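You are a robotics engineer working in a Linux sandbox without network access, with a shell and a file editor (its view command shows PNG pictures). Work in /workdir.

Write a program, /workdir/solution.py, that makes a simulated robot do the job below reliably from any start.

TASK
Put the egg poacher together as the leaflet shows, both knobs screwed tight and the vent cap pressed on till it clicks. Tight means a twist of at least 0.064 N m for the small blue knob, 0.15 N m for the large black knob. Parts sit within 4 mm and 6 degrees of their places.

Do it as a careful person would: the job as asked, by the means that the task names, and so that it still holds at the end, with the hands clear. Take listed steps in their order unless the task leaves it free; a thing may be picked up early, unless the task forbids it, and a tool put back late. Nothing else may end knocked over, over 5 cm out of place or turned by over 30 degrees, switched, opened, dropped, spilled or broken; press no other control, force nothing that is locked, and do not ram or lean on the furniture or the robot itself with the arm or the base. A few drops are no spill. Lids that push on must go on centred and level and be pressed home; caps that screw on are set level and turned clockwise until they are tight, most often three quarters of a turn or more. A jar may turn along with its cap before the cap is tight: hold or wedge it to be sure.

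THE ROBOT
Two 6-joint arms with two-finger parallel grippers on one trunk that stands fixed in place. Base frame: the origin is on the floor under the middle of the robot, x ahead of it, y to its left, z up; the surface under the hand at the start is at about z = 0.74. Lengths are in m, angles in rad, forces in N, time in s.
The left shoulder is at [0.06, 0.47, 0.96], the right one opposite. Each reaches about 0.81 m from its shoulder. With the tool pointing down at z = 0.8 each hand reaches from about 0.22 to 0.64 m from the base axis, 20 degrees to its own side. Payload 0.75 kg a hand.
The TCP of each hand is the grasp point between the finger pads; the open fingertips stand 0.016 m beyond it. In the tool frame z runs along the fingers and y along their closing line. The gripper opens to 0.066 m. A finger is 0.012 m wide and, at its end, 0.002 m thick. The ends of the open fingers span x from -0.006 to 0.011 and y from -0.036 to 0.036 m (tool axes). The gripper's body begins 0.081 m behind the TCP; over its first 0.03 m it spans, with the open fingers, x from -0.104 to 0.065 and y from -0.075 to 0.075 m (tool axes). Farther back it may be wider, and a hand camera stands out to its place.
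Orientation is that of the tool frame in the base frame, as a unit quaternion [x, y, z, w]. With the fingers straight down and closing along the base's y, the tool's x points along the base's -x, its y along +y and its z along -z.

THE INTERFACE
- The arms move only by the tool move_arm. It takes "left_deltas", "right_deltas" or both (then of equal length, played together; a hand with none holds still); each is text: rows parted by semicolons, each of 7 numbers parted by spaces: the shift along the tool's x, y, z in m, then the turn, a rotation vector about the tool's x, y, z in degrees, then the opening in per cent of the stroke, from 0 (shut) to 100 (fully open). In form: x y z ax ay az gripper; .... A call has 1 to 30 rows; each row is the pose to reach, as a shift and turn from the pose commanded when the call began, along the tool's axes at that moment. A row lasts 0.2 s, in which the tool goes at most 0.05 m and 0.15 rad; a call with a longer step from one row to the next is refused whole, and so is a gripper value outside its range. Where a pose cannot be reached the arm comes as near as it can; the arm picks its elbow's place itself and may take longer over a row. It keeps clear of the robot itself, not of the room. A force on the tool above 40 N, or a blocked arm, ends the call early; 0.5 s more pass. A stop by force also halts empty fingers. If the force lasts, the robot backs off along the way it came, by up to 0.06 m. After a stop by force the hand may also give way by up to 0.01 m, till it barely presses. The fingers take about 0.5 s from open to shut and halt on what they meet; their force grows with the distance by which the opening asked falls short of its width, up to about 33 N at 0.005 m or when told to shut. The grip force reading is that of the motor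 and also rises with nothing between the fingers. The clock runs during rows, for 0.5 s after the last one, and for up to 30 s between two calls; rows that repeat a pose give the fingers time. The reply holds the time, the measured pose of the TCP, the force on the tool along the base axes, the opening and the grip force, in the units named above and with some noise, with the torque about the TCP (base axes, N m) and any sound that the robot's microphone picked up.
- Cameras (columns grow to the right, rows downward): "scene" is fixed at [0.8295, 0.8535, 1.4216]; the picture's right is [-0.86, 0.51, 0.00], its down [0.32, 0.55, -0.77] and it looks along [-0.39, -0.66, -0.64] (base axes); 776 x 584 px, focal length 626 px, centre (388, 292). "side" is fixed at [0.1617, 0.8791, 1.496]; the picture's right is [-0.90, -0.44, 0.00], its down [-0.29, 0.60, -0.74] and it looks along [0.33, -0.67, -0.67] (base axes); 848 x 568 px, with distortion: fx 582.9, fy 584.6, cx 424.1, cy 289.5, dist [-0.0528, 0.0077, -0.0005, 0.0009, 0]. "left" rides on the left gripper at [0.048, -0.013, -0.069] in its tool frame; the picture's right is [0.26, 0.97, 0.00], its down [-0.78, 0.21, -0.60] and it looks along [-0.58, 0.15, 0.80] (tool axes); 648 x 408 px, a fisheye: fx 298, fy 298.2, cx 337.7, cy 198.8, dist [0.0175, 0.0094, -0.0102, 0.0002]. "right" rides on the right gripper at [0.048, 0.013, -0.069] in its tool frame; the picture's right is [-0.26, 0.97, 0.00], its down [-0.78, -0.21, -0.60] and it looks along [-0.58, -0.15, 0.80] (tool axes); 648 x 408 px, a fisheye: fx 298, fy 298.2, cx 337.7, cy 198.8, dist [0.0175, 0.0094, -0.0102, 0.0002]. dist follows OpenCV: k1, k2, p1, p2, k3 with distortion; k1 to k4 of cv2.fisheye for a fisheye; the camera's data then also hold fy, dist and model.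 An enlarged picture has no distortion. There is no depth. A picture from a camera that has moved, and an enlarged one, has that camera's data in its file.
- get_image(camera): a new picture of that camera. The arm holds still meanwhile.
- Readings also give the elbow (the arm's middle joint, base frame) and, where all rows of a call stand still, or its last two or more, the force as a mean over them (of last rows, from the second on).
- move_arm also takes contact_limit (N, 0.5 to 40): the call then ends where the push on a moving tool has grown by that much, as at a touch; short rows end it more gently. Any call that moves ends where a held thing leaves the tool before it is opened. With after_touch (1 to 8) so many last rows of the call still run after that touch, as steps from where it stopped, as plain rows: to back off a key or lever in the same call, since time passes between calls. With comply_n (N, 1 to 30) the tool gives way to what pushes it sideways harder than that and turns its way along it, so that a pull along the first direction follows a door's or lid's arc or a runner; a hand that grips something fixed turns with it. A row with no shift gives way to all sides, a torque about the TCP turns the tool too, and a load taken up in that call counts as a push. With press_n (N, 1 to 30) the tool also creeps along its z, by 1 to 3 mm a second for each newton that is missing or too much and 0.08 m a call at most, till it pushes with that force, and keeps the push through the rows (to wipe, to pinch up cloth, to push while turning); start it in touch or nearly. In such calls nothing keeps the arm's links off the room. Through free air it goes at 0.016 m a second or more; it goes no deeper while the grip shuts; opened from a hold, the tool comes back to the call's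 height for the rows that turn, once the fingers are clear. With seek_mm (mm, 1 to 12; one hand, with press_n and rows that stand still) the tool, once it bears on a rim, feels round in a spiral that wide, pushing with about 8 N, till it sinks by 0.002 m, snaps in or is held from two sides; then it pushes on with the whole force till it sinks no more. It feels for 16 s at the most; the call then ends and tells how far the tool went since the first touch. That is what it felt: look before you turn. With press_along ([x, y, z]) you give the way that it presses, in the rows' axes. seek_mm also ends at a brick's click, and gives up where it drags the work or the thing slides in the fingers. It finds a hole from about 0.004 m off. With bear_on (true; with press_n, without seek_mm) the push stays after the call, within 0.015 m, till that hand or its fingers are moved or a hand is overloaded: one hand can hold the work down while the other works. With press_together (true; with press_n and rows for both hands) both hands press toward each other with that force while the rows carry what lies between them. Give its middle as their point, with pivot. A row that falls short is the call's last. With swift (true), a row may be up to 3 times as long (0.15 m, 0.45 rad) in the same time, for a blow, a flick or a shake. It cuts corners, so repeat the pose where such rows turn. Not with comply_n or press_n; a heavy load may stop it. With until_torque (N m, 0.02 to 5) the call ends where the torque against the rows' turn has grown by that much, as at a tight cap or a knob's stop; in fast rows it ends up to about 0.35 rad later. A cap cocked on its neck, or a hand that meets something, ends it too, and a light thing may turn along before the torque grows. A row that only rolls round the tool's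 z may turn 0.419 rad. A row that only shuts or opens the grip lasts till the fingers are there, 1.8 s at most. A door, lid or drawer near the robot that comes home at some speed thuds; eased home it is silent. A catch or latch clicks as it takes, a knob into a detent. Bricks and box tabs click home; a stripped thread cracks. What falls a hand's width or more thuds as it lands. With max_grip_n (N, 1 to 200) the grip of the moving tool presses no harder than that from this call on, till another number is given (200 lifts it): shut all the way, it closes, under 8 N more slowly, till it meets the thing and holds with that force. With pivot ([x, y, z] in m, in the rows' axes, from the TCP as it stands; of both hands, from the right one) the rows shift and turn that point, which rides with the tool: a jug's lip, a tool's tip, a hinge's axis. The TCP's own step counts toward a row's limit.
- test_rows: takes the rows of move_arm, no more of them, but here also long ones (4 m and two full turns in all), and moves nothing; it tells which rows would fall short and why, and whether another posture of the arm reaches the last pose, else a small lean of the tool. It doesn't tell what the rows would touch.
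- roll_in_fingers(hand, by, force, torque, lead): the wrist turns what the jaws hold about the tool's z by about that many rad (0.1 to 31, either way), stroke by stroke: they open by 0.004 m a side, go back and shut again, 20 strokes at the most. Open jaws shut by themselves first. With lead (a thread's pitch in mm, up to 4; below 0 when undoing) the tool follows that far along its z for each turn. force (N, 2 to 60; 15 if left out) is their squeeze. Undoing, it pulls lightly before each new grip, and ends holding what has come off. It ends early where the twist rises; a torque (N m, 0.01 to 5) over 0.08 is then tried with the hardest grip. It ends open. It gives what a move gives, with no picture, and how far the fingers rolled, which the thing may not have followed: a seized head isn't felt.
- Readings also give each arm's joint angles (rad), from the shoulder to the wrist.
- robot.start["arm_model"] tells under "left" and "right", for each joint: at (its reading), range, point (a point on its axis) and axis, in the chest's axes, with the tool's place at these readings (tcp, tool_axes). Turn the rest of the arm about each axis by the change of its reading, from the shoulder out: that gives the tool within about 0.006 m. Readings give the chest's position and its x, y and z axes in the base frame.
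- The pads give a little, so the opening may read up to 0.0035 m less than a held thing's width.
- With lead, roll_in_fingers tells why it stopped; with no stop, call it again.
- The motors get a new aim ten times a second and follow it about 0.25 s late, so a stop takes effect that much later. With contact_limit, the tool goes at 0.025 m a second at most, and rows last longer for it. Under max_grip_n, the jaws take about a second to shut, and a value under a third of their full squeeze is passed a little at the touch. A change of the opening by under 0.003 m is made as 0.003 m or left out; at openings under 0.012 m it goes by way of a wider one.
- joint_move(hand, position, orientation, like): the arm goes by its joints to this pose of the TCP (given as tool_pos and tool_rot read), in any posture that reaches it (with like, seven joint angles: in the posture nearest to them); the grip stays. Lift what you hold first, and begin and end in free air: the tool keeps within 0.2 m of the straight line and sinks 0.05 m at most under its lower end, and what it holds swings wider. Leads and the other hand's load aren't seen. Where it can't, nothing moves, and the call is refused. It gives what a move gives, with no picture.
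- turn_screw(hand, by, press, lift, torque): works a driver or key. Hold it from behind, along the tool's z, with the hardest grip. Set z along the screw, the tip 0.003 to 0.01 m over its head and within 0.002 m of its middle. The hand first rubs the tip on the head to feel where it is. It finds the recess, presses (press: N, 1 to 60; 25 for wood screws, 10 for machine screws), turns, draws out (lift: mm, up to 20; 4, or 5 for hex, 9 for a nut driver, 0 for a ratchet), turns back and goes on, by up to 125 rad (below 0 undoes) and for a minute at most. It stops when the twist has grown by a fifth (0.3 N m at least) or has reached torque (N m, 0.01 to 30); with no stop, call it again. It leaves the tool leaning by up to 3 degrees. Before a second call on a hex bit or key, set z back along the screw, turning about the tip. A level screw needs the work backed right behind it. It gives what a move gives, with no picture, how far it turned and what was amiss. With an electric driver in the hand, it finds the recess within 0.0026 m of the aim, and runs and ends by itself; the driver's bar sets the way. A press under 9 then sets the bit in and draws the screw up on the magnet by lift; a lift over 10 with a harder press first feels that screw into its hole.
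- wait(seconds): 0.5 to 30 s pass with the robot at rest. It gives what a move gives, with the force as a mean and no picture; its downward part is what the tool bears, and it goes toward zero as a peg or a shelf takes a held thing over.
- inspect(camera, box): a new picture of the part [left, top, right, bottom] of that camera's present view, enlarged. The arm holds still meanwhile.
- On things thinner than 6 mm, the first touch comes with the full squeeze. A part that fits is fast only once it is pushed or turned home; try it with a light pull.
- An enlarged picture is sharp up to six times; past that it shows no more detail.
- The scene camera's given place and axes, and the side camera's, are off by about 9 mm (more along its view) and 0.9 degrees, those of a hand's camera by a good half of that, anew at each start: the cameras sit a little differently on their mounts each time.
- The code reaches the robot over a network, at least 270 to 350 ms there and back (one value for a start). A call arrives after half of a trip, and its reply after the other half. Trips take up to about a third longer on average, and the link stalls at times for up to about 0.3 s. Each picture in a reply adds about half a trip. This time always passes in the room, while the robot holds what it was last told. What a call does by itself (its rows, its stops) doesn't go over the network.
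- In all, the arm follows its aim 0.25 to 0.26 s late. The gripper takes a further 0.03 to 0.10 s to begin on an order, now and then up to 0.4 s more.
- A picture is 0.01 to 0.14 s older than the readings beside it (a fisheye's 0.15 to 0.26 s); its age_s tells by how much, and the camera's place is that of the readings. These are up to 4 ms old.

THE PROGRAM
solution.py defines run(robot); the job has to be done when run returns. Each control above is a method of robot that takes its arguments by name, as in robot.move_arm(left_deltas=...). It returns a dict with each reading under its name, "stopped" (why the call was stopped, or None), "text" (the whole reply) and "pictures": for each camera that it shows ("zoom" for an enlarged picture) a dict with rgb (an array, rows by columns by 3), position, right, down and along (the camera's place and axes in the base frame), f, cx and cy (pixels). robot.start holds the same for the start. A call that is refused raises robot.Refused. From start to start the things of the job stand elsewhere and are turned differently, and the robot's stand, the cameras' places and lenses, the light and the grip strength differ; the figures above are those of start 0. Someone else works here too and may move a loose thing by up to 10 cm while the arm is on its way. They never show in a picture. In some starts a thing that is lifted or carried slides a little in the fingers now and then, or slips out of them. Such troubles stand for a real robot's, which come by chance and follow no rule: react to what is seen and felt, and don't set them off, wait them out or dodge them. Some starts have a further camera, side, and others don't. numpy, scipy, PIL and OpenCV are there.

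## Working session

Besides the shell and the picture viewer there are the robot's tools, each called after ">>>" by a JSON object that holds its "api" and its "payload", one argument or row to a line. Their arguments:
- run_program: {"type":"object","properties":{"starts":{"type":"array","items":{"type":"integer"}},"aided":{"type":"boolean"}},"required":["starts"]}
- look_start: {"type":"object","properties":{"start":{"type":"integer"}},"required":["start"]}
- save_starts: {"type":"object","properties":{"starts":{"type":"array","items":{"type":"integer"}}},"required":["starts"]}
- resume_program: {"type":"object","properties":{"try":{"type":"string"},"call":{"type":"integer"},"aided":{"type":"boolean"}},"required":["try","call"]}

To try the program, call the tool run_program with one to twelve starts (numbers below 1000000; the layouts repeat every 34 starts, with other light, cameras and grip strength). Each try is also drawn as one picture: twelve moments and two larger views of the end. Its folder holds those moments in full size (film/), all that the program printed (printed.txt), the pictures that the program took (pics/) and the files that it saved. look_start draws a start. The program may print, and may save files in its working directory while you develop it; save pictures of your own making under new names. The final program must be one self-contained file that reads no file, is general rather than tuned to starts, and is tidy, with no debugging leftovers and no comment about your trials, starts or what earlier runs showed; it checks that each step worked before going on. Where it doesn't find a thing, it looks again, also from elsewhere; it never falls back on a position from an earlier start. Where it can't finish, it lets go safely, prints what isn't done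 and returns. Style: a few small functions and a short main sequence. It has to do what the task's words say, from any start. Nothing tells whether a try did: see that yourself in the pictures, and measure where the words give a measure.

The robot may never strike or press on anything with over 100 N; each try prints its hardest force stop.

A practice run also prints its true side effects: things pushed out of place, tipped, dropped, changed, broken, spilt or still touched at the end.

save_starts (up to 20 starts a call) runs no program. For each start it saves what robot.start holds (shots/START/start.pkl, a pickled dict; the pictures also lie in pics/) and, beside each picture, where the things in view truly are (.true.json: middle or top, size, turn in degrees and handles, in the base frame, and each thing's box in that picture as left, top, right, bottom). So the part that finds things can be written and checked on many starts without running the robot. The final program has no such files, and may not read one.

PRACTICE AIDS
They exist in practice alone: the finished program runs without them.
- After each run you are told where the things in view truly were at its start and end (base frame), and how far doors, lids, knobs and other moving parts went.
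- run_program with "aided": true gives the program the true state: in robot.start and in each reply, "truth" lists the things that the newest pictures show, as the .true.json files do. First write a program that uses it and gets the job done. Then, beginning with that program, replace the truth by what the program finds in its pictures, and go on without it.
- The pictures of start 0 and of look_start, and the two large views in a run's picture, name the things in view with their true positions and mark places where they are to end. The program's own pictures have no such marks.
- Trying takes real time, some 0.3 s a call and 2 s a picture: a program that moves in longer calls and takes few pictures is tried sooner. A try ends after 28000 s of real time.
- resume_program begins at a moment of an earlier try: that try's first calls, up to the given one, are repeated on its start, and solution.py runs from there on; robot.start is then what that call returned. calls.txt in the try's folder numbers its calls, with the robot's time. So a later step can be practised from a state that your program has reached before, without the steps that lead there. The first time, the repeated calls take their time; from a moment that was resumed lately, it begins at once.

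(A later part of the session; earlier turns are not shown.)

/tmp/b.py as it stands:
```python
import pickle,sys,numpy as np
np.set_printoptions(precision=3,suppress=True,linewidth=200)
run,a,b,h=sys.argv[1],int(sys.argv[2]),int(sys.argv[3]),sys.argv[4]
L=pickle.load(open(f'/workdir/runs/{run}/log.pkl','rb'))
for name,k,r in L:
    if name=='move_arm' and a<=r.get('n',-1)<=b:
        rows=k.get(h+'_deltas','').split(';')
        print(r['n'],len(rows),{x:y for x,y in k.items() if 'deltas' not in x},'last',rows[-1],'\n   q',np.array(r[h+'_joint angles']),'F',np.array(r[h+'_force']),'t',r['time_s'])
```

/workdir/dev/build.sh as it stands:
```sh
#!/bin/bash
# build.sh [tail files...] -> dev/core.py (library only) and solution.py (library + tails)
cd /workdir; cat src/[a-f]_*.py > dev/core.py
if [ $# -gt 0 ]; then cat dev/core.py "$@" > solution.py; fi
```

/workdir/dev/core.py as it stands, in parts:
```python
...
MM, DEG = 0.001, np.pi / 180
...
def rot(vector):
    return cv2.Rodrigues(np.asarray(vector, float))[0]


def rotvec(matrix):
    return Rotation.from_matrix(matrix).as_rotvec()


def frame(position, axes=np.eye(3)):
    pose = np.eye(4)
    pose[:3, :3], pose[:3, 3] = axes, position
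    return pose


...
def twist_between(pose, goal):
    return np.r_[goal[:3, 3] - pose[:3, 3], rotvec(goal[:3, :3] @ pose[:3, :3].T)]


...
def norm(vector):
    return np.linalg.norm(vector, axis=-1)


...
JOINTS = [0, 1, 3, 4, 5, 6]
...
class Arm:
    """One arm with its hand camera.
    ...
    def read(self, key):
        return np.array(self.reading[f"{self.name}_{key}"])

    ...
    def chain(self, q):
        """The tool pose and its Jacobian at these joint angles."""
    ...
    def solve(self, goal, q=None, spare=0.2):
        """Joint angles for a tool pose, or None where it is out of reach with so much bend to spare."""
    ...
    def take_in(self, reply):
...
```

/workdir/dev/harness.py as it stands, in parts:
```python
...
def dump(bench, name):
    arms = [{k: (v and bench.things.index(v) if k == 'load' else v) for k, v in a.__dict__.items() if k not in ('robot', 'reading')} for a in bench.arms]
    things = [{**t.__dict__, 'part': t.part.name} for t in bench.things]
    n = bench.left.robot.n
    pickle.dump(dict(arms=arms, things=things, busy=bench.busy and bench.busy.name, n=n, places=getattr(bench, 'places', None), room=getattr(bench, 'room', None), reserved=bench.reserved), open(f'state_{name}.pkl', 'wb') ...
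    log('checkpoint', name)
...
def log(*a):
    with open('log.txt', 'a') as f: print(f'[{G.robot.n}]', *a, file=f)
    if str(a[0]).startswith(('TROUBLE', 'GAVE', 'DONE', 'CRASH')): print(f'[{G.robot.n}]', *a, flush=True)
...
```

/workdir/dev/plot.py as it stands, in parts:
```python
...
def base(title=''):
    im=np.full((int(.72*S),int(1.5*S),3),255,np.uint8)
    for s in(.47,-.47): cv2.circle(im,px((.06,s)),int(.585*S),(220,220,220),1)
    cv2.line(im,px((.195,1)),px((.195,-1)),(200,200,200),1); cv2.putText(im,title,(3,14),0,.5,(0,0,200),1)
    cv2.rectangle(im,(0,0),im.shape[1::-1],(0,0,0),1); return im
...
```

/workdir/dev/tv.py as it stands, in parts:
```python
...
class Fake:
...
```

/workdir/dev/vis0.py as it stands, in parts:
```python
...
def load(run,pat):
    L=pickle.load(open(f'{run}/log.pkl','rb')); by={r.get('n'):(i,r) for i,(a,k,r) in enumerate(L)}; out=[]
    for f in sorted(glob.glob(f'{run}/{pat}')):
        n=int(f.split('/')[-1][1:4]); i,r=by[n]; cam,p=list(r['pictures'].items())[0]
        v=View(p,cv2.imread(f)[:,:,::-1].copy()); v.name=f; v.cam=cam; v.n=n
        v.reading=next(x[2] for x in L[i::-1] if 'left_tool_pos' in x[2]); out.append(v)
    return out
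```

```bash
cd /workdir; grep -E "black|cap" runs/019_start13/log.txt | sed -n 8,40p | cut -c1-160; echo; grep -E "black|TROUBLE" runs/019_start21/log.txt | sed -n 1,40p | cut -c1-160;  python3 /tmp/b.py 019_start13 107 112 right
```

```text
[174]  load r black knob open 34.6 m 0.19/0.22/0.05 s 0.77 change [0. 0. 0. 0. 0. 0.] err [-3.3  3.1 -1.3]
[179]  load r black knob open 34.6 m 0.18/0.20/0.05 s 0.77 change [0. 0. 0. 0. 0. 0.] err [-2.8  2.9 -1.7]
[183] OFFERED black knob believed [-0.8 -0.1  9.2] TRUE off seat [-3.  -1.  11.5] tilt 1
[192] INSTALLED black knob TRUE off seat [0.  0.  5.5] tilt 0 t 364
[192] checkpoint black4
[194]  sight r black knob slack 4 False m 0.15 s 1.00 err [-4.1  0.2 -5.4] 
[199]  sight r black knob slack 4 False m 0.15 s 1.00 err [-2.4  0.5 -5.4] 
[204]  sight r black knob slack 4 False m 0.19 s 1.00 err [-2.3  0.5 -5.4] 
[204] GAVE UP the black knob could not be handled
[207]  sight r vent cap slack 30 True m 0.44 s 1.00 err [-3.   2.3  2. ] 
[209]  sight r vent cap slack 5 True m 0.48 s 1.00 err [-4.1  2.2  3.5] 
[211]  sight r vent cap slack 2 True m 0.72 s 1.00 err [-5.1  2.6  5.3] 
[218]  load r vent cap open 16.7 m 0.92/0.92/0.92 s 0.73 change [-0.1  0.5  0.4 -0.2 -0.6  0.3] err [-4.6  3.2  4.1]
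[218] PICKED right vent cap lean 12
[220]  load r vent cap open 16.7 m 0.89/0.87/0.89 s 0.71 change [ 0.1  0.  -0.3  0.1 -0.7 -0. ] err [-4.9  2.2  4.6]
[226] SET ASIDE vent cap [ 612.8 -460.6] err [-4.2  2.4  0.5]
[228]  sight r vent cap slack 30 True m 0.53 s 1.00 err [-1.9  2.   0.4] 
[230]  sight r vent cap slack 5 True m 0.29 s 1.00 err [-3.3  2.1  2.8] 
[232]  sight r vent cap slack 2 True m 0.72 s 1.00 err [-4.5  2.2  4.8] 
[237]  load r vent cap open 16.7 m 0.81/0.82/0.82 s 0.67 change [ 0.2  0.4 -0.6 -0.5  0.5  0.1] err [-4.7  2.3  5.3]
[237] PICKED right vent cap lean 1
[239]  load r vent cap open 16.7 m 0.84/0.85/0.84 s 0.67 change [ 0.1  0.  -0.1  0.   0.2  0. ] err [-4.7  2.1  5.4]
[245] SET ASIDE vent cap [ 610.  -457.4] err [-5.   2.6  0.5]
[247]  sight r vent cap slack 30 True m 0.61 s 1.00 err [-2.1  2.3  0.8] 
[249]  sight r vent cap slack 5 True m 0.44 s 1.00 err [-4.   2.2  4.1] 
[251]  sight r vent cap slack 2 True m 0.57 s 1.00 err [-4.2  2.2  4.9] 
[256]  load r vent cap open 16.7 m 0.87/0.88/0.89 s 0.65 change [ 0.2  0.5 -1.1 -0.4  1.3  0.1] err [-4.2  2.6  5.4]
[256] PICKED right vent cap lean 0
[258]  load r vent cap open 16.7 m 0.85/0.85/0.85 s 0.65 change [ 0.   0.  -0.1 -0.1 -0.4  0. ] err [-4.7  2.7  4.6]
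[264] SET ASIDE vent cap [ 609.5 -458.9] err [-3.5  2.1  0.5]
[267]  sight r vent cap slack 130 True m 0.41 s 1.00 err [-1.1  1.8  0.7] 
[269]  sight r vent cap slack 130 True m 0.47 s 1.00 err [-1.   2.2  0.9] 
[271]  sight r vent cap slack 130 True m 0.70 s 1.00 err [-2.1  2.6  1.1] 

[29]    black knob err [ 3.4 -1.3 -0.2]
[148]  sight r black knob slack 30 True m 0.63 s 1.00 err [ 4.   0.6 -0.4] 
[150]  sight r black knob slack 5 False m 0.02 s 1.00 err [-50.   12.6  -0.4] 
[150] TROUBLE at 
[153]  sight r black knob slack 130 True m 0.74 s 1.00 err [ 5.6 -1.5 -1.8] 
[155]  sight r black knob slack 130 False m 0.07 s 1.00 err [ 5.6 -1.5 -1.8] 
[157]  sight r black knob slack 130 True m 0.60 s 0.62 err [2.5 0.7 1.6] 
[157] TROUBLE at 
[160]  sight r black knob slack 130 True m 0.75 s 1.00 err [ 5.  -1.6 -1.6] 
[162]  sight r black knob slack 130 False m 0.08 s 0.25 err [ 5.  -1.6 -1.6] 
[164]  sight r black knob slack 130 True m 0.77 s 0.56 err [2.7 0.9 1.5] 
[164] GAVE UP the black knob could not be handled
[164] TROUBLE at main>assemble>persist
[167] TROUBLE at 
[214] TROUBLE at 
[271] TROUBLE at main>assemble>persist
107 4 {} last -0.00082 0.00457 0.02202 -0.09424 0.90286 -10.78272 0.00000 
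   q [ 1.112  0.841  0.     0.846 -0.052  1.428 -0.15 ] F [-1.6 -3.8  1.2] t 203.0
108 4 {} last -0.00049 -0.00288 -0.02635 -0.58217 -1.95291 0.15615 0.00000 
   q [ 1.108  0.833  0.     0.846 -0.042  1.435 -0.159] F [ 2.7  7.2 -1.2] t 204.7
109 4 {} last 0.00334 0.00431 0.03061 -0.44484 2.59824 0.02371 0.00000 
   q [ 1.108  0.846  0.     0.845 -0.038  1.431 -0.159] F [ 0.2 -0.8  2.7] t 206.4
110 4 {} last -0.00141 -0.00147 -0.02893 0.36309 -2.20268 0.13029 0.00000 
   q [ 1.108  0.838  0.     0.845 -0.037  1.438 -0.159] F [ 3.9  7.2 -3.1] t 208.0
112 27 {} last 0.32754 -0.39396 0.12859 1.35698 4.37275 65.22098 0.00000 
   q [ 0.155  0.911  0.     1.066 -0.023  1.159  0.033] F [2.  0.  1.5] t 215.5
```

```bash
cd /workdir; export OMP_NUM_THREADS=1; bash dev/build.sh; cat > dev/lagdata.py <<'E'
"""Reconstruct joint commands of recorded runs."""
import sys; sys.path.insert(0,'/workdir/dev')
from tv import *
def ik(a,pose,q):
    for _ in range(8):
        p,J=a.chain(q); q=q+np.linalg.solve(J.T@J+1e-9*np.eye(6),J.T@twist_between(p,pose))
    return q
def moves(run):
    L=pickle.load(open(f'{run}/log.pkl','rb')); s=int(run.split('start')[-1])
    r=Fake(s%34)
    if 'arm_model' not in L[0][2]: return
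    for h in('left','right'): L[0][2]['pictures'][h]['rgb']=r.start['pictures'][h]['rgb']
    r.start=L[0][2]; Arm.calibrate_mount=lambda *a:None
    A={h:Arm(r,h) for h in('left','right')}; load=None
    for name,k,rep in L[1:]:
        if name=='note' and 'load' in k: load=k['load']
        if name!='move_arm': continue
        for h,a in A.items():
            if h+'_deltas' not in k: continue
            rows=np.array([x.split() for x in k[h+'_deltas'].split(';')],float); base=a.chain(a.command)[0]
            cmds=[a.command]
            for row in rows: cmds.append(ik(a,base@frame(row[:3],rot(row[3:6]*DEG)),cmds[-1]))
            q0=a.q; a.command=cmds[-1].copy(); a.take_in(rep)
            if rows[-1][6]>0: load=None
            yield dict(run=run[14:],n=rep['n'],h=h,q0=q0,q=a.q,cmds=np.array(cmds),stopped=bool(rep['stopped']) or 'out of reach' in rep['text'],load=load if rows[-1][6]==0 else None,grip=rows[-1][6],
                       tool=a.chain(a.q)[0],J=a.chain(a.q)[1],F=a.read('force'),T=a.read('ft_torque'),opts={x:y for x,y in k.items() if 'deltas' not in x},shoulder=a.shoulder,elbow=a.read('elbow'))
if __name__=='__main__':
    out=[m for run in sorted(sum((glob.glob(f'/workdir/runs/{x}_*') for x in sys.argv[1:]),[])) for m in moves(run)]
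    pickle.dump(out,open('/tmp/moves.pkl','wb')); print(len(out))
E
time python3 dev/lagdata.py 017 019
cat > /tmp/l1.py <<'E'
import pickle,numpy as np
np.set_printoptions(precision=1,suppress=True,linewidth=200)
M=pickle.load(open('/tmp/moves.pkl','rb'))
def free(m): return not m['stopped'] and len(m['cmds'])>5 and not m['opts'].get('until_torque') and m['tool'][2,3]>0.83 and (len(m['cmds'])<31)
for j in range(6):
    for sgn in (1,-1):
        X=[];Y=[];R=[];LD=[]
        for m in M:
            if not free(m): continue
            d=np.diff(m['cmds'][:,j]); 
            k=len(d)
            while k>0 and d[k-1]*sgn>=-1e-5: k-=1
            run=d[k:].sum()*sgn
            if run<(0.09 if j==1 else 0.04): continue
            reach=np.linalg.norm(m['tool'][:2,3]-m['shoulder'][:2]); wr=m['tool'][:3,3]-0.2*m['tool'][:3,2]
            el=np.linalg.norm(m['elbow'][:2]-m['shoulder'][:2]); w=np.linalg.norm(wr[:2]-m['shoulder'][:2])
            X.append([1,el,w-el,reach-w,m['load']=='lid',m['load']=='carrier']); Y.append(1000*(m['cmds'][-1,j]-m['q'][j])); R.append(m['run'][4:]+m['h'][0])
        X=np.array(X,float);Y=np.array(Y);R=np.array(R); w=np.ones(len(Y))
        for _ in range(10):
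            c=np.linalg.lstsq(X*w[:,None],Y*w,rcond=None)[0]; e=Y-X@c; s=1.48*np.median(abs(e)); w=1/np.sqrt(1+(e/s/2)**2)
        per=[np.median(e[R==r]) for r in sorted(set(R)) if (R==r).sum()>5]
        print('j',j,sgn,len(Y),'med %.1f'%np.median(Y),'coef',c,'mad %.1f'%s,'p95 %.1f'%np.percentile(abs(e),95),'between starts sd %.1f max %.1f'%(np.std(per),np.max(np.abs(per))))
E
python3 /tmp/l1.py
```

```text
4121
j 0 1 264 med 2.7 coef [ -2.2 -42.3  46.2   7.1   0.6   1.9] mad 3.6 p95 9.6 between starts sd 1.7 max 3.5
j 0 -1 484 med 0.4 coef [-21.8 -17.6  86.4  -4.5  31.8   0. ] mad 3.6 p95 8.2 between starts sd 2.3 max 6.0
j 1 1 531 med 11.2 coef [  3.2 -80.8  85.4  31.5  -8.9  -6.1] mad 6.7 p95 29.0 between starts sd 8.4 max 37.6
j 1 -1 319 med -24.0 coef [  45.9  -71.2 -214.1  -35.6    0.     1. ] mad 4.8 p95 12.9 between starts sd 3.6 max 7.1
j 2 1 516 med 5.8 coef [-1.3  5.7 22.2 -8.4  4.6 -4.6] mad 6.4 p95 16.8 between starts sd 3.3 max 10.5
j 2 -1 451 med -11.4 coef [  15.9   77.2 -145.1   26.6   -8.3    1.9] mad 9.3 p95 41.8 between starts sd 4.6 max 15.4
j 3 1 212 med -4.6 coef [-95.8   4.9 306.2 -45.8   2.8   0. ] mad 8.4 p95 14.2 between starts sd 4.8 max 9.5
j 3 -1 213 med -12.6 coef [  738.    100.4 -2576.2     2.3     0.      0. ] mad 5.8 p95 16.0 between starts sd 4.0 max 10.3
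j 4 1 488 med 5.0 coef [  1.1 -34.   35.2  -1.4   0.2   0.5] mad 5.7 p95 22.7 between starts sd 3.5 max 8.6
j 4 -1 488 med -3.5 coef [  3.7  -6.6 -23.  -21.5   7.4   5.3] mad 5.3 p95 13.0 between starts sd 2.9 max 8.1
j 5 1 318 med 6.9 coef [-14.1 -39.9  99.5  55.3  18.8   2.4] mad 6.3 p95 14.9 between starts sd 4.1 max 11.0
j 5 -1 437 med -2.1 coef [ 10.6 -46.5 -14.8  -3.3   2.3  -3.2] mad 5.5 p95 13.4 between starts sd 2.6 max 6.6
real	0m38.467s
user	0m37.890s
sys	0m0.173s
```

```bash
cd /workdir; export OMP_NUM_THREADS=1; cat > /tmp/l2.py <<'E'
import pickle,numpy as np
np.set_printoptions(precision=1,suppress=True,linewidth=200)
M=pickle.load(open('/tmp/moves.pkl','rb'))
seg={};cur={}
for m in M:
    key=(m['run'],m['h']); cur.setdefault(key,0); m['seg']=(*key,cur[key])
    if m['stopped']: cur[key]+=1
def free(m): return not m['stopped'] and len(m['cmds'])>5 and not m['opts'].get('until_torque') and m['tool'][2,3]>0.83 and (len(m['cmds'])<31)
rows=[]
for m in M:
    if not free(m): continue
    for j in range(6):
        d=np.diff(m['cmds'][:,j])
        for sgn in (1,-1):
            k=len(d)
            while k>0 and d[k-1]*sgn>=-1e-5: k-=1
            if d[k:].sum()*sgn>(0.09 if j==1 else 0.04): rows.append((m,j,sgn,abs(d[-1])))
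from collections import Counter
cnt=Counter(m['seg'] for m,*_ in rows); segs=[s for s in cnt if cnt[s]>40]; rows=[r for r in rows if r[0]['seg'] in segs]
NF=5
X=np.zeros((len(rows),12*NF+6*len(segs)));Y=np.zeros(len(rows))
for i,(m,j,sgn,v) in enumerate(rows):
    p=m['tool'][:3,3]; reach=np.linalg.norm(p[:2]-m['shoulder'][:2]); wr=p-0.2*m['tool'][:3,2]; w=np.linalg.norm(wr[:2]-m['shoulder'][:2])
    o=(2*j+(sgn<0))*NF; X[i,o:o+NF]=[1,w-0.45,reach-w,m['load']=='lid',v*10]
    S=np.eye(6); S[:3,3:]=np.cross(p-[0.38,0.2 if m['h']=='left' else -0.13,0.98],np.eye(3))
    o=12*NF+6*segs.index(m['seg']); X[i,o:o+6]=np.linalg.solve(m['J'],S)[j]; Y[i]=1000*(m['cmds'][-1,j]-m['q'][j])
reg=np.r_[np.full(12*NF,1e-3),np.concatenate([np.full(6,0.1 if s[2]==0 else 2) for s in segs])]; w=np.ones(len(Y))
for _ in range(8):
    c=np.linalg.solve((X.T*w)@X+np.diag(reg),(X.T*w)@Y); e=Y-X@c; s=1.48*np.median(abs(e)); w=1/(1+(e/s/2)**2)
J=np.array([r[1] for r in rows]);S=np.array([r[2] for r in rows])
for j in range(6):
    for sgn in (1,-1):
        o=(2*j+(sgn<0))*NF; k=(J==j)&(S==sgn); print(j,sgn,k.sum(),c[o:o+NF],'mad %.1f p95 %.1f'%(1.48*np.median(abs(e[k])),np.percentile(abs(e[k]),95)))
for i,s in enumerate(segs[:30]): print(s,cnt[s],c[12*NF+6*i:12*NF+6*i+6],'mad %.1f'%(1.48*np.median([abs(x) for x,r in zip(e,rows) if r[0]['seg']==s])))
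pickle.dump((rows,e),open('/tmp/l2.pkl','wb'))
E
python3 /tmp/l2.py
```

```text
0 1 259 [  2.9 -25.5  -5.6   0.9  -1.1] mad 2.7 p95 6.3
0 -1 479 [-1.5 -4.   1.2 27.6 -2.6] mad 2.3 p95 5.7
1 1 522 [  4.2 -29.4   1.4  -6.    5.8] mad 3.6 p95 11.1
1 -1 309 [-33.1 -94.9   0.9   0.   -4.7] mad 3.3 p95 8.2
2 1 507 [ 1.  -3.5 -4.  -2.6  4.7] mad 5.8 p95 13.6
2 -1 438 [-13.6   3.1  61.7  -7.7  -6.6] mad 6.9 p95 17.7
3 1 210 [ -4923.4 -11448.2  -5595.8     21.9  56714.2] mad 2995.6 p95 6372.6
3 -1 213 [ -4.4  12.4   5.9   0.  -10.4] mad 3.7 p95 9.0
4 1 474 [ 4.  -1.5 16.3  0.7  4.7] mad 4.7 p95 12.7
4 -1 480 [-1479.7  2195.7 -5158.4   307.5 12024.9] mad 404.1 p95 4025.3
5 1 314 [-7873.1  2012.7   284.2  7663.5 10052.2] mad 8769.5 p95 7782.2
5 -1 428 [ -2.7 -15.4  -4.3   1.7  -2.5] mad 4.0 p95 8.7
('017_start0', 'left', 0) 59 [-0.8 -0.1 -3.9  6.9 12.5  2.9] mad 5.0
('017_start0', 'right', 0) 70 [-2.3 -0.1 -6.5 -7.5 15.9  1. ] mad 5.8
('017_start1', 'left', 0) 63 [-2.3  1.7 -3.6  6.1 13.6 -1. ] mad 4.7
('017_start1', 'right', 0) 47 [ -2.   -1.5  -6.9 -20.1  16.6   0.7] mad 4.2
('017_start1', 'left', 1) 82 [ 1.4 -0.3 -4.3  7.6  2.4 -1.2] mad 7.0
('017_start10', 'left', 0) 58 [-1.8  0.5 -4.4  3.  18.7  0.2] mad 3.5
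('017_start10', 'right', 0) 60 [ -2.3  -1.5  -6.5 -18.   10.6   1. ] mad 6.6
('017_start13', 'left', 0) 58 [-2.7  2.2 -6.1 20.  14.2 -3.5] mad 6.4
('017_start13', 'right', 0) 86 [-4.4  0.7 -1.9 -7.2 19.4 -2. ] mad 14.0
('017_start16', 'left', 0) 178 [-1.2  0.5 -5.3 15.4 10.1  0.4] mad 7.5
('017_start16', 'right', 0) 96 [ -1.   -0.7  -6.2 -10.9   8.7  -0.9] mad 5.8
('017_start2', 'left', 0) 62 [-1.6  1.1 -6.5 16.2 13.2 -1.9] mad 4.4
('017_start2', 'right', 0) 80 [ -2.8  -0.7  -4.4 -13.7  14.3   0.8] mad 6.6
('017_start21', 'left', 0) 61 [-1.3 -0.8 -4.3 11.9 10.8  2.6] mad 6.6
('017_start21', 'right', 0) 74 [-1.7 -1.6 -3.7 -5.6 10.2 -0.6] mad 5.3
('017_start23', 'left', 0) 98 [-0.8  0.7 -6.3 19.8  9.2 -0.3] mad 4.4
('017_start23', 'right', 0) 132 [-2.2  0.4 -5.9 -5.6 12.6  2.1] mad 4.3
('017_start23', 'left', 1) 108 [-0.7 -0.9 -4.3 10.8  3.2 -1.6] mad 5.7
('017_start27', 'left', 0) 121 [-0.7  0.4 -4.9 15.7  5.3 -0.8] mad 5.4
('017_start27', 'right', 0) 58 [-1.3 -0.5 -4.5 -8.8  7.4  0.3] mad 7.1
('017_start30', 'left', 0) 99 [-0.2  1.3 -6.2 18.1  6.4  2.5] mad 5.2
('017_start30', 'right', 0) 68 [-1.4  0.1 -3.7 -5.9  7.1  0.9] mad 5.1
('017_start30', 'left', 1) 134 [  2.3  -0.9 -21.8  12.7  63.    4.1] mad 15.3
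('017_start30', 'right', 1) 41 [-4.   1.6 -3.7 -9.9  5.8 -7.6] mad 8.1
('017_start32', 'left', 0) 101 [-1.4  1.3 -3.9  8.1  9.5 -0.4] mad 4.1
('017_start32', 'right', 0) 101 [  0.1  -1.3  -7.8 -21.3   7.4  -2.4] mad 3.3
('017_start5', 'left', 0) 53 [-2.   0.7 -5.1 11.9 15.8  1.1] mad 5.9
('017_start5', 'right', 0) 58 [ -3.5  -0.5  -4.6 -10.7  13.9   2. ] mad 4.5
('017_start5', 'left', 2) 82 [ 0.4 -0.1 -5.6  6.9  1.4 -0.6] mad 8.4
('019_start0', 'left', 0) 56 [-0.4 -0.8 -2.9  3.5  8.7  2.7] mad 5.3
```

```bash
cd /workdir; export OMP_NUM_THREADS=1; cat > /tmp/l3.py <<'E'
import pickle,numpy as np,sys
np.set_printoptions(precision=0,suppress=True,linewidth=200,formatter={'float':lambda x:'%4.0f'%x})
M=pickle.load(open('/tmp/moves.pkl','rb'))
run,a,b=sys.argv[1],int(sys.argv[2]),int(sys.argv[3])
for m in M:
    if m['run']==run and a<=m['n']<=b:
        print(m['n'],'%2d'%(len(m['cmds'])-1),'dcmd',1000*(m['cmds'][-1]-m['cmds'][0]),'dq',1000*(m['q']-m['q0']),'lag',1000*(m['cmds'][-1]-m['q']),'p',' '.join('%.1f'%x for x in m['tool'][:3,3]*1000))
E
python3 /tmp/l3.py 019_start2 102 127; python3 /tmp/l3.py 019_start2 76 92
```

```text
102  4 dcmd [   4   29   -1    0  -35    8] dq [  -0   25    2    2  -32   -2] lag [  -3    1    4  -30   -3   24] p 426.5 -582.5 765.3
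103  4 dcmd [  -0   23   -0    0  -30    3] dq [   1   23    0    0  -35    2] lag [  -4    1    4  -30    1   25] p 428.9 -583.0 756.8
104  4 dcmd [  -4   -0    0   -0   13    0] dq [  -0    1    1   -3    9   10] lag [  -7    0    3  -27    5   15] p 426.6 -582.7 756.3
105  4 dcmd [   0  -32   -0    0  -13   -6] dq [  -1   -1    2    3   -9  -10] lag [  -6  -31    1  -30    1   19] p 427.6 -583.1 756.3
106  1 dcmd [   0    0    0    0    0    0] dq [  -3   -1    1    0    1   -4] lag [  -3  -30    0  -30    1   23] p 427.0 -584.2 756.4
107  3 dcmd [  -1  -53  -12    0   62    0] dq [  -0  -43   -5   -2   63    2] lag [  -3  -40   -6  -28   -0   21] p 424.9 -583.8 773.3
109 29 dcmd [1390  430 -1197   -1  797   98] dq [1385  384 -1218  -33  805  120] lag [   3    6   15    4   -9   -1] p 334.7 32.7 904.7
111  4 dcmd [   0   21   36   50  -39  -53] dq [   1   24   40   46  -46  -49] lag [   2    3   10    8   -2   -5] p 325.3 36.3 878.9
112  4 dcmd [  -0  -52   -0    0   11   -5] dq [   3   -0   -2    5   18   -7] lag [  -1  -49   12    3   -8   -3] p 321.7 34.6 879.6
113  4 dcmd [  -5   -4   -0    0  -21    0] dq [  -5   -9   -0    0  -18   -3] lag [  -1  -44   13    3  -11    1] p 326.0 37.4 885.0
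114  4 dcmd [   0   52    0   -0   13    8] dq [  -0    8    6   -0    2    3] lag [  -1    1    7    3   -0    6] p 325.0 35.2 878.8
116  4 dcmd [  10  -60   32  -21  -43   -5] dq [   7  -23   34  -19  -38   -0] lag [   2  -36    6    0   -4    1] p 325.4 36.8 882.0
117  4 dcmd [  -0   56    0    0   11    6] dq [   2   10    8   -4    9    7] lag [  -0   10   -3    4   -2   -0] p 323.2 32.9 873.7
118  4 dcmd [  -3  -52   -0    0  -22   -9] dq [  -4   -1   -9   -1  -15  -10] lag [   1  -42    6    6  -10    1] p 327.6 36.4 877.0
119  4 dcmd [   8    0    0    0   17   12] dq [   7   -4    3    1    4    5] lag [   2  -37    3    5    3    8] p 323.3 37.2 878.3
120  4 dcmd [  -8   52    0   -0   -9    1] dq [  -5   11   -1   -1    0    4] lag [  -1    3    5    5   -6    5] p 325.8 35.2 872.6
121  4 dcmd [   4   10   -1    0   -3   -5] dq [   3    4   -0   -2   -2    3] lag [   0    9    4    8   -6   -3] p 324.8 36.1 870.5
122  4 dcmd [  -3   -3   24    0  -27    1] dq [  -0    1   16   -0  -24    0] lag [  -3    5   12    8  -10   -2] p 325.4 36.8 865.4
123  4 dcmd [   0    4    9   -0  -13    0] dq [  -2    7    2    0   -7   -0] lag [  -1    2   19    8  -15   -2] p 326.3 36.7 861.0
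124  4 dcmd [   4  -45    3    0   -5   -0] dq [   0    0    3    3   -5    0] lag [   3  -43   18    5  -15   -2] p 325.8 37.1 860.0
125  2 dcmd [  -3   25  -22    2   14    7] dq [  -0   -1   -9   -0   10    5] lag [  -0  -17    5    7  -11   -0] p 326.0 37.4 863.3
126  1 dcmd [   0    0    0    0    0    0] dq [   0   -0   -1    0    0   -0] lag [  -1  -17    6    7  -11   -0] p 326.0 37.6 863.6
127  6 dcmd [   0  -56 -125    0  154    2] dq [  -0  -36 -113    2  140    0] lag [   0  -37   -5    5    2    2] p 325.8 37.5 917.8
76 29 dcmd [ 669  295 -706   -5  464 -1186] dq [ 670  249 -705  -17  468 -1173] lag [   0   -2   13    1  -13   -3] p 324.1 36.1 891.9
78  4 dcmd [   3   11   39   -1  -54   -1] dq [   2   11   38   -4  -56   -2] lag [   1   -1   15    4  -10   -2] p 324.6 38.1 874.6
79  4 dcmd [  -8    2   -0   16   12   -6] dq [  -5    3    5    9    8   -3] lag [  -2   -3   10   11   -6   -5] p 323.9 34.9 871.4
80  4 dcmd [   7  -51   -0    0  -17    6] dq [   2   -1    0    5   -8    1] lag [   3  -53   10    6  -15   -0] p 322.5 37.4 871.7
81  4 dcmd [  -5   -3   -0   -0   -1   -7] dq [   0   -1   -5    0   -4   -7] lag [  -2  -55   15    6  -12   -1] p 323.4 39.4 874.2
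83  4 dcmd [  -1   50   -0   -1   -7   10] dq [  -1    6   -3   -0   -7   11] lag [  -2  -10   18    5  -12   -2] p 324.8 40.5 871.9
84  4 dcmd [  -0    5    0   -0   22  -12] dq [  -0    0    7   -0    8   -7] lag [  -2   -5   11    6    2   -7] p 323.5 37.5 869.6
85  4 dcmd [   0    0   23   -0  -27    0] dq [   0    1   14    0  -10   -0] lag [  -2   -6   20    5  -15   -6] p 322.6 36.4 864.6
86  4 dcmd [  -0   10   -2   -0   -3    0] dq [  -1    2   14    0  -19   -0] lag [  -1    2    4    5    1   -6] p 323.1 36.4 859.6
87  4 dcmd [   3   -5    0    0  -15    0] dq [  -0    2   -2   -0   -3   -4] lag [   3   -5    6    5  -11   -2] p 323.7 37.1 858.9
88  2 dcmd [  -3    9   10   -2    8   -3] dq [   1    0    0    0    0   -0] lag [  -1    4   15    4   -3   -4] p 323.3 37.1 858.5
89 30 dcmd [  -2    0   -0    0   -4   -0] dq [   0   -2    5   -2    5   -1] lag [  -3    6   10    6  -12   -3] p 322.8 35.1 858.3
90  2 dcmd [   3   -2    5   -2    9   -1] dq [  -0   -0    1   -0    1    0] lag [  -0    4   15    4   -3   -4] p 322.7 34.8 858.3
91  2 dcmd [  -0  -33   -4   -0    1    0] dq [   1    0   -1   -0    4    1] lag [  -1  -29   11    4   -6   -5] p 322.1 34.4 858.4
92  1 dcmd [   0    0    0    0    0    0] dq [   0   -1    0   -3   -0    0] lag [  -1  -28   11    7   -6   -5] p 322.5 34.1 858.7
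```

```bash
cd /workdir; export OMP_NUM_THREADS=1; cat > /tmp/l2.py <<'E'
import pickle,numpy as np
np.set_printoptions(precision=1,suppress=True,linewidth=200)
M=pickle.load(open('/tmp/moves.pkl','rb'))
cur={}
for m in M:
    key=(m['run'],m['h']); cur.setdefault(key,0); m['seg']=(*key,cur[key])
    if m['stopped']: cur[key]+=1
def free(m): return not m['stopped'] and len(m['cmds'])>5 and not m['opts'].get('until_torque') and m['tool'][2,3]>0.83 and (len(m['cmds'])<31) and abs(m['cmds'][-1]-m['q']).max()<0.08
rows=[]
for m in M:
    if not free(m): continue
    for j in range(6):
        d=np.diff(m['cmds'][:,j])
        for sgn in (1,-1):
            k=len(d)
            while k>0 and d[k-1]*sgn>=-1e-5: k-=1
            if d[k:].sum()*sgn>(0.09 if j==1 else 0.04): rows.append((m,j,sgn,abs(d[-1])))
from collections import Counter
cnt=Counter(m['seg'] for m,*_ in rows); segs=[s for s in cnt if s[2]==0]
NF=2
X=np.zeros((len(rows),12*NF+6*len(segs)));Y=np.zeros(len(rows))
for i,(m,j,sgn,v) in enumerate(rows):
    p=m['tool'][:3,3]; reach=np.linalg.norm(p[:2]-m['shoulder'][:2])
    o=(2*j+(sgn<0))*NF; X[i,o:o+NF]=[1,(reach-0.5)*(j in (1,2))]
    S=np.eye(6); S[:3,3:]=np.cross(p-[0.38,0.2 if m['h']=='left' else -0.13,0.98],np.eye(3))
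    if m['seg'] in segs: o=12*NF+6*segs.index(m['seg']); X[i,o:o+6]=np.linalg.solve(m['J'],S)[j]
    Y[i]=1000*(m['cmds'][-1,j]-m['q'][j])
reg=np.r_[np.full(12*NF,1e-3),np.full(6*len(segs),0.01)]; w=np.ones(len(Y))
for _ in range(8):
    c=np.linalg.solve((X.T*w)@X+np.diag(reg),(X.T*w)@Y); e=Y-X@c; s=1.48*np.median(abs(e)); w=1/(1+(e/s/2)**2)
J=np.array([r[1] for r in rows]);S=np.array([r[2] for r in rows]); post=np.array([r[0]['seg'][2]>0 for r in rows])
for j in range(6):
    for sgn in (1,-1):
        o=(2*j+(sgn<0))*NF; k=(J==j)&(S==sgn); print(j,sgn,k.sum(),(k&post).sum(),c[o:o+NF],'mad %.1f p95 %.1f'%(1.48*np.median(abs(e[k])),np.percentile(abs(e[k]),95)), 'post mad %.1f'%(1.48*np.median(abs(e[k&post]))))
for h in ('left','right'):
    O=np.array([c[12*NF+6*i:12*NF+6*i+6] for i,s in enumerate(segs) if s[1]==h]); m=[m for m in M if m['h']==h][0]
    print(h,O.mean(0),O.std(0))
E
python3 /tmp/l2.py; python3 - <<'E'
import pickle,numpy as np
from scipy.spatial.transform import Rotation as R
np.set_printoptions(precision=1,suppress=True,linewidth=200)
for h in('left','right'):
    O=[]
    for i in range(34):
        s=pickle.load(open(f'/workdir/shots/{i}/start.pkl','rb')); O.append(np.r_[np.array(s[h+'_tool_pos']),(R.from_quat(s[h+'_tool_rot'])*R.from_quat([0,1,0,0]).inv()).as_rotvec()]*1000)
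    O=np.array(O); print(h,O.mean(0),O.std(0),O.min(0),O.max(0))
E
```

```text
0 1 262 23 [4.5 0. ] mad 3.1 p95 7.7 post mad 5.1
0 -1 478 45 [-0.5  0. ] mad 2.3 p95 8.0 post mad 4.6
1 1 521 80 [  2.8 -31.1] mad 5.3 p95 16.7 post mad 18.4
1 -1 319 43 [-39.7 -70.6] mad 4.5 p95 15.6 post mad 19.4
2 1 512 103 [  1.5 -12.1] mad 5.9 p95 14.4 post mad 9.0
2 -1 440 47 [-17.7   5.4] mad 7.8 p95 19.0 post mad 8.9
3 1 210 13 [2.6 0. ] mad 2.4 p95 6.1 post mad 19.5
3 -1 212 15 [-4.2  0. ] mad 3.0 p95 13.5 post mad 26.5
4 1 480 56 [5.5 0. ] mad 4.7 p95 11.8 post mad 4.3
4 -1 482 101 [-4.5  0. ] mad 4.5 p95 11.5 post mad 8.0
5 1 313 39 [4.8 0. ] mad 4.6 p95 13.4 post mad 9.8
5 -1 432 36 [-6.  0.] mad 4.3 p95 12.4 post mad 14.5
left [-0.1  1.2 -5.7 13.3 10.5  3. ] [0.8 0.6 1.2 5.6 3.7 1.9]
right [ -0.4  -1.3  -6.5 -12.9  10.5  -2.6] [0.5 0.4 1.4 4.  2.7 0.9]
left [ 341.4  238.5 1031.     4.2   10.7   -1.8] [ 40.6 211.1  32.6  11.5   7.2   1.3] [270.3   5.4 963.9 -26.    6.   -4. ] [ 473.4  730.9 1081.7   12.    34.     2. ]
right [ 336.6 -167.9 1031.5   -7.6    8.     0.8] [ 34.4 113.6  30.8   5.9   4.    1.3] [ 266.5 -708.4  965.2  -12.     6.    -2. ] [ 400.9  -19.3 1085.3   24.    30.     4. ]
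```

```bash
cd /workdir; python3 /tmp/l3.py 019_start16 169 190;  python3 /tmp/l3.py 019_start2 255 262; python3 - <<'E'
import pickle
M=pickle.load(open('/tmp/moves.pkl','rb'))
print([(m['run'][2:].replace('_start',':'),m['n']) for m in M if m['stopped']])
E
```

```text
169  1 dcmd [   0    0    0    0    0    0] dq [   0    0   -2    0    3    2] lag [  -0   -9    2    1   -4    2] p 309.4 40.9 826.4
170  4 dcmd [   1   45   18    0   -1   -0] dq [   1    0    0   -2   -2   -0] lag [   0   35   20    3   -3    1] p 309.7 40.6 826.3
171 30 dcmd [   0    0   -0    0    0 -4718] dq [  -4   -0    4    2   -3 -3692] lag [   4   35   16    1    0 -1025] p 310.6 41.9 825.4
172  2 dcmd [   1   -9    7    1   -5    1] dq [  -0   -0   -0   -0    0    9] lag [   1   -9    7    1   -5   -8] p 310.6 41.9 825.4
173  1 dcmd [   0    0    0    0    0    0] dq [   1    0   -0   -2   -5    2] lag [   0   -9    7    3    0  -10] p 311.1 41.0 825.3
174 15 dcmd [  -1   25  -15    4   10 3152] dq [  -0    5   -6    6    8 3150] lag [  -0   11   -3    1    2   -7] p 310.3 40.9 824.4
175  1 dcmd [   0    0    0    0    0    0] dq [  -0    0   -0   -0   -1    2] lag [  -0   11   -2    1    3   -9] p 310.5 40.8 824.4
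176  6 dcmd [   1   40   28   -3   -5   -1] dq [   0   -2    4   -2   -4   -0] lag [   0   53   22    0    2  -10] p 310.6 40.9 824.5
177 30 dcmd [   0    0   -0    0    0 -1200] dq [   0    0    1    0   -2  -32] lag [   0   53   21    0    4 -1178] p 310.6 40.8 824.1
178  2 dcmd [   1   -9    4   -1   -2  -10] dq [  -0   -0   -0   -0    2   -0] lag [   1   -9    5   -1   -4  -10] p 310.5 41.1 824.3
179  1 dcmd [   0    0    0    0    0    0] dq [  -0   -1    2   -0   -4   -0] lag [   1   -8    3   -1   -0  -10] p 310.7 40.9 824.3
180  6 dcmd [  -0  -93  -57   -0  126    0] dq [   1  -74  -49   -2  124   -1] lag [   0  -28   -5    0    1   -9] p 310.1 41.9 874.8
181  8 dcmd [  86 -175  -21    2  216 -342] dq [  83 -176  -37   -0  218 -337] lag [   3  -26   10    3   -2  -13] p 262.4 47.4 971.7
183  7 dcmd [-116  -76  122    0  -53 -1278] dq [-109  -83  131    4  -55 -1276] lag [  -4  -20    1   -1   -0  -15] p 295.0 90.3 971.1
185 12 dcmd [-683 -298  830   -3 -495  923] dq [-684 -345  834   12 -492  900] lag [  -3   27   -3  -17   -3    8] p 333.2 374.3 875.3
187  3 dcmd [   6  100   39  -14 -130   23] dq [   0   98   42   -2 -131   13] lag [   3   29   -7  -29   -3   17] p 332.2 374.7 837.3
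189  3 dcmd [   2   74   17  -12  -92   16] dq [   4   80   19  -14 -100   19] lag [   1   22   -9  -27    6   15] p 333.3 374.9 809.9
255 12 dcmd [   1  114   60   11   -1    2] dq [  -0    5   -9    1    6   -0] lag [   2  109   69   10   -7    2] p 366.3 0.9 859.5
256 13 dcmd [   1  125   66   11   -1    2] dq [  -2   -3    5    4   -5   -2] lag [   3  128   60    7    4    4] p 366.4 0.9 859.6
257 14 dcmd [   1  136   71   10   -1    2] dq [  -1   -4    7    2   -7   -0] lag [   2  140   65    9    6    2] p 366.4 0.9 859.6
258 30 dcmd [-802 -289  261   27   49 1460] dq [-803 -304  274   41   51 1452] lag [   1   15  -13  -14   -3    8] p 549.4 -367.3 939.7
259 17 dcmd [-257  418 -218  -19 -181  536] dq [-257  430 -237  -15 -175  541] lag [   1    3    6  -18   -8    4] p 617.8 -502.0 778.8
261  4 dcmd [  34 -110  199 -101 -257   79] dq [  32  -62  198  -89 -263   68] lag [   3  -45    7  -31   -2   15] p 618.5 -499.2 760.7
262  4 dcmd [  -0   55    0   -0  -10    6] dq [   3    5    3   -2   -6    5] lag [  -1    6    4  -29   -6   16] p 617.8 -497.6 757.3
[('7:1', 85), ('7:1', 359), ('7:10', 57), ('7:10', 76), ('7:10', 77), ('7:13', 106), ('7:16', 317), ('7:16', 363), ('7:23', 135), ('7:30', 185), ('7:30', 358), ('7:5', 42), ('7:5', 105), ('7:5', 329), ('9:0', 251), ('9:0', 252), ('9:0', 253), ('9:0', 254), ('9:0', 255), ('9:0', 256), ('9:0', 260), ('9:0', 261), ('9:0', 262), ('9:10', 210), ('9:10', 211), ('9:10', 212), ('9:10', 213), ('9:10', 214), ('9:10', 215), ('9:16', 171), ('9:16', 177), ('9:2', 252), ('9:2', 253), ('9:2', 254), ('9:2', 255), ('9:2', 256), ('9:2', 257), ('9:21', 208), ('9:21', 210), ('9:21', 211), ('9:21', 212), ('9:21', 213), ('9:21', 214), ('9:21', 266), ('9:21', 267), ('9:21', 268), ('9:21', 269), ('9:21', 270), ('9:21', 271)]
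```

```bash
cd /workdir; export OMP_NUM_THREADS=1; cat > /tmp/l4.py <<'E'
import pickle,numpy as np,sys
sys.path.insert(0,'/workdir/dev')
from core import *
np.set_printoptions(precision=1,suppress=True,linewidth=200)
L=pickle.load(open('/workdir/runs/019_start16/log.pkl','rb'))
for name,k,r in L:
    if r.get('n') in (171,177): print(r['text'][:1500]); print()
M=pickle.load(open('/tmp/moves.pkl','rb'))
R={r['n']:r for _,_,r in L if 'n' in r}
for m in M:
    if m['run']=='019_start16' and m['n'] in (1,3,7,11,100,170,171,177,185,189):
        r=R[m['n']]; Rr=Rotation.from_quat(r[m['h']+'_tool_rot']).as_matrix(); print(m['n'],1000*rotvec(Rr@m['tool'][:3,:3].T),1000*(m['q']-np.array(r[m['h']+'_joint angles'])[JOINTS]))
E
python3 /tmp/l4.py
```

```text
time_s: 400.7
left_tool_pos: [0.3106, 0.0419, 0.8254]
left_tool_rot: [0.991, 0.13, 0.004, -0.015]
left_force: [2.0, -2.2, 3.7]
left_ft_torque: [0.14, 0.06, -0.13]
left_opening: 0.0224
left_grip_force: 33.1
left_joint angles: [1.049, 0.667, 0.0, 1.367, -0.021, 1.131, -1.824]
left_elbow: [0.1761, 0.2692, 1.1589]
right_tool_pos: [0.3339, -0.4424, 1.008]
right_tool_rot: [0.004, 0.996, 0.033, -0.083]
right_force: [-0.3, -0.2, -0.8]
right_ft_torque: [0.0, 0.0, -0.01]
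right_opening: 0.066
right_grip_force: 0.0
right_joint angles: [0.047, -0.15, 0.0, 1.927, 0.073, 1.531, 0.045]
right_elbow: [0.0739, -0.469, 1.2659]
left joints allow a turn about the tool's z of: [1.222, -4.887]
chest position: [-0.0001, 0.0001, 0.9598]
chest axes: [[1.0, 0.0, 0.0001], [0.0, 1.0, 0.0], [-0.0001, 0.0, 1.0]]
stopped in row 25 (left hand): the torque grew by the amount asked; the commanded pose is now the measured one

time_s: 412.2
left_tool_pos: [0.3105, 0.0409, 0.8242]
left_tool_rot: [-0.125, 0.992, 0.013, 0.004]
left_force: [2.4, -5.2, 4.1]
left_ft_torque: [0.22, 0.11, -0.12]
left_opening: 0.0224
left_grip_force: 32.8
left_joint angles: [1.049, 0.67, 0.0, 1.365, -0.019, 1.127, 1.307]
left_elbow: [0.176, 0.2679, 1.158]
right_tool_pos: [0.3339, -0.4424, 1.008]
right_tool_rot: [0.004, 0.996, 0.033, -0.083]
right_force: [-0.3, -1.0, 0.1]
right_ft_torque: [-0.03, -0.03, 0.04]
right_opening: 0.066
right_grip_force: 0.0
right_joint angles: [0.047, -0.15, 0.0, 1.927, 0.073, 1.531, 0.045]
right_elbow: [0.0739, -0.469, 1.2659]
left joints allow a turn about the tool's z of: [4.363, -1.745]
chest position: [-0.0001, 0.0001, 0.9598]
chest axes: [[1.0, 0.0, 0.0001], [0.0, 1.0, 0.0], [-0.0001, 0.0, 1.0]]
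stopped in row 3 (left hand): the torque grew by the amount asked; the commanded pose is now the measured one

1 [1.  1.1 1.4] [ 0.5 -0.4  0.   0.3  0.3 -0. ]
3 [ 0.7 -0.9  1.5] [ 0.9  0.   0.3  0.4  0.2 -0. ]
7 [ 0.7 -1.   1.4] [-0.2 -0.8 -0.4 -0.1  0.   0. ]
11 [0.1 0.4 0.1] [ 1.1 -0.8 -0.7  0.6 -0.1 -0. ]
170 [-1.1  0.2 -0.6] [ 0.8 -0.4  0.2  0.3  0.3  0. ]
171 [1.6 0.4 0.6] [-0.  -0.6 -0.  -0.   0.3 -0. ]
177 [-0.1  0.4  0.7] [ 0.5 -0.5  0.5  0.2  0.6  0. ]
185 [0.6 1.3 0.2] [ 0.4  0.1 -0.3  0.2 -0.2 -0. ]
189 [-1.7 -0.1 -0.1] [ 0.8  0.1  0.2  0.3  0.  -0. ]
```

```bash
cd /workdir; export OMP_NUM_THREADS=1; cat >> /tmp/l2.py <<'E'
print()
fr=X[:,:12*NF]@c[:12*NF]
for sg in sorted(cnt):
    if sg[2]==0 or cnt[sg]<14: continue
    idx=[i for i,r in enumerate(rows) if r[0]['seg']==sg]
    stop=[m for m in M if m['seg']==(sg[0],sg[1],sg[2]-1)][-1]
    A=[]
    for i in idx:
        m,j=rows[i][:2]; S=np.eye(6); S[:3,3:]=np.cross(m['tool'][:3,3]-stop['tool'][:3,3],np.eye(3)); A.append(np.linalg.solve(m['J'],S)[j])
    A=np.array(A); y=Y[idx]-fr[idx]; o=np.linalg.solve(A.T@A+0.02*np.eye(6),A.T@y)
    print(sg[0][2:],sg[1][0],stop['n'],len(idx),'off',o,'as joints',np.linalg.solve(stop['J'],o),'mad %.1f'%(1.48*np.median(abs(y-A@o))),'lag at stop',1000*(stop['cmds'][-1]-stop['q'])[[1,2,4]],stop['opts'])
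E
python3 /tmp/l2.py | tail -n +15 | cut -c1-220
```

```text
7_start1 l 85 82 off [-0.8  2.6 -6.6 12.9 11.2  0.1] as joints [-2.5 13.3 -0.8  3.7  4.2 -4.2] mad 3.4 lag at stop [-4.2 -7.8 21.8] {'press_n': 8, 'seek_mm': 5, 'press_along': [np.float64(0.0015202893873180437), np.float
7_start23 l 135 100 off [-0.8  2.9 -8.3 17.   6.3  2. ] as joints [-0.3 15.5  1.4 -3.2  1.   3.2] mad 3.6 lag at stop [ 13.9 -10.2  16.7] {'press_n': 8, 'seek_mm': 5, 'press_along': [np.float64(-0.02935986014586346), np.
7_start30 l 185 108 off [-17.9   5.9 -49.1  18.2  85.8   6.6] as joints [-3.3 70.6 16.2 -5.1  0.5  4.8] mad 5.8 lag at stop [50.4  8.1  7.6] {}
7_start30 r 358 41 off [ -0.8  -3.4 -11.5 -21.9  11.7 -16.6] as joints [-2.2 22.1 -2.1  1.6  4.4 14.3] mad 3.4 lag at stop [-21.5 -66.1  73.5] {'until_torque': 0.06, 'swift': True}
7_start5 l 42 22 off [ -3.    4.9 -12.   15.8  20.    5.2] as joints [-3.6 18.2  7.1 -1.1  0.1  2. ] mad 1.9 lag at stop [-44.   28.3 -17.1] {}
7_start5 l 105 82 off [-1.2  4.2 -9.5 17.6  8.  -0.1] as joints [-1.3 14.3  7.9 -1.8 -2.9 -0.5] mad 4.9 lag at stop [11.9  1.4  0.2] {'press_n': 8, 'seek_mm': 5, 'press_along': [np.float64(-0.006796332615773939), np.floa
9_start10 r 215 44 off [ -1.7  -3.9  -9.3 -19.2   8.9  -1.1] as joints [-0.2 12.1 10.9 -1.9 -1.9  1.6] mad 2.7 lag at stop [138.2  63.6   9.7] {}
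9_start16 l 177 57 off [-0.   3.7 -7.8 17.2  6.  -8.1] as joints [-2.2 13.6  3.9 -4.   0.3 -8.6] mad 4.0 lag at stop [52.7 21.5  3.7] {'until_torque': 0.234}
9_start21 r 214 21 off [ -1.8  -2.1 -10.5 -17.7  10.7  -0.2] as joints [ 0.8 16.7  4.  -0.1 -0.   1.1] mad 3.9 lag at stop [146.4  79.4   1.4] {}
```

```bash
cd /workdir; python3 - <<'E'
import pickle,glob,re
from collections import Counter
C=Counter()
for f in glob.glob('/workdir/runs/01[79]_*/log.pkl'):
    for name,k,r in pickle.load(open(f,'rb')):
        if name=='move_arm':
            for l in r['text'].split('\n'):
                if not l.startswith(('left_','right_','time_s','chest','truth','left joints','right joints','stops so')): C[re.sub(r'[-\d.]+','#',l)[:260]]+=1
            if '017_start30' in f and r['n']==185: print(r['text'][-400:], r['stopped'])
for k,v in C.most_common(30): print(v,k)
E
```

```text
67, -0.4701, 1.2661]
left joints allow a turn about the tool's z of: [4.189, -1.745]
chest position: [0.0001, 0.0002, 0.9601]
chest axes: [[1.0, 0.0, -0.0001], [0.0, 1.0, -0.0001], [0.0001, 0.0001, 1.0]]
stops so far: 1, the hardest at 40 N
stopped in row 3 (left hand): the force on the tool passed its limit at 40 N (the readings are from after the stop); the commanded pose is now the measured one stopped in row 3 (left hand): the force on the tool passed its limit at 40 N (the readings are from after the stop); the commanded pose is now the measured one
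35 stopped in row # (right hand): the force on the tool passed its limit at # N (the readings are from after the stop); the commanded pose is now the measured one
7 the left tool went since the first touch: [#, #, #]
5 stopped in row # (left hand): the torque grew by the amount asked; the commanded pose is now the measured one
4 the right tool went since the first touch: [#, #, #]
3 stopped in row # (left hand): it sank and bears again, or is held from two sides; the commanded pose is now the measured one
2 stopped in row # (left hand): the force on the tool passed its limit at # N (the readings are from after the stop); the commanded pose is now the measured one
2 heard: snap
1 stopped in row # (right hand): the held thing left the tool; the commanded pose is now the measured one
1 stopped in row # (right hand): the arm was blocked; the commanded pose is now the measured one
1 stopped in row # (right hand): the torque grew by the amount asked; the commanded pose is now the measured one
1 heard: pop
1 stopped in row # (left hand): the held thing left the tool; the commanded pose is now the measured one
```

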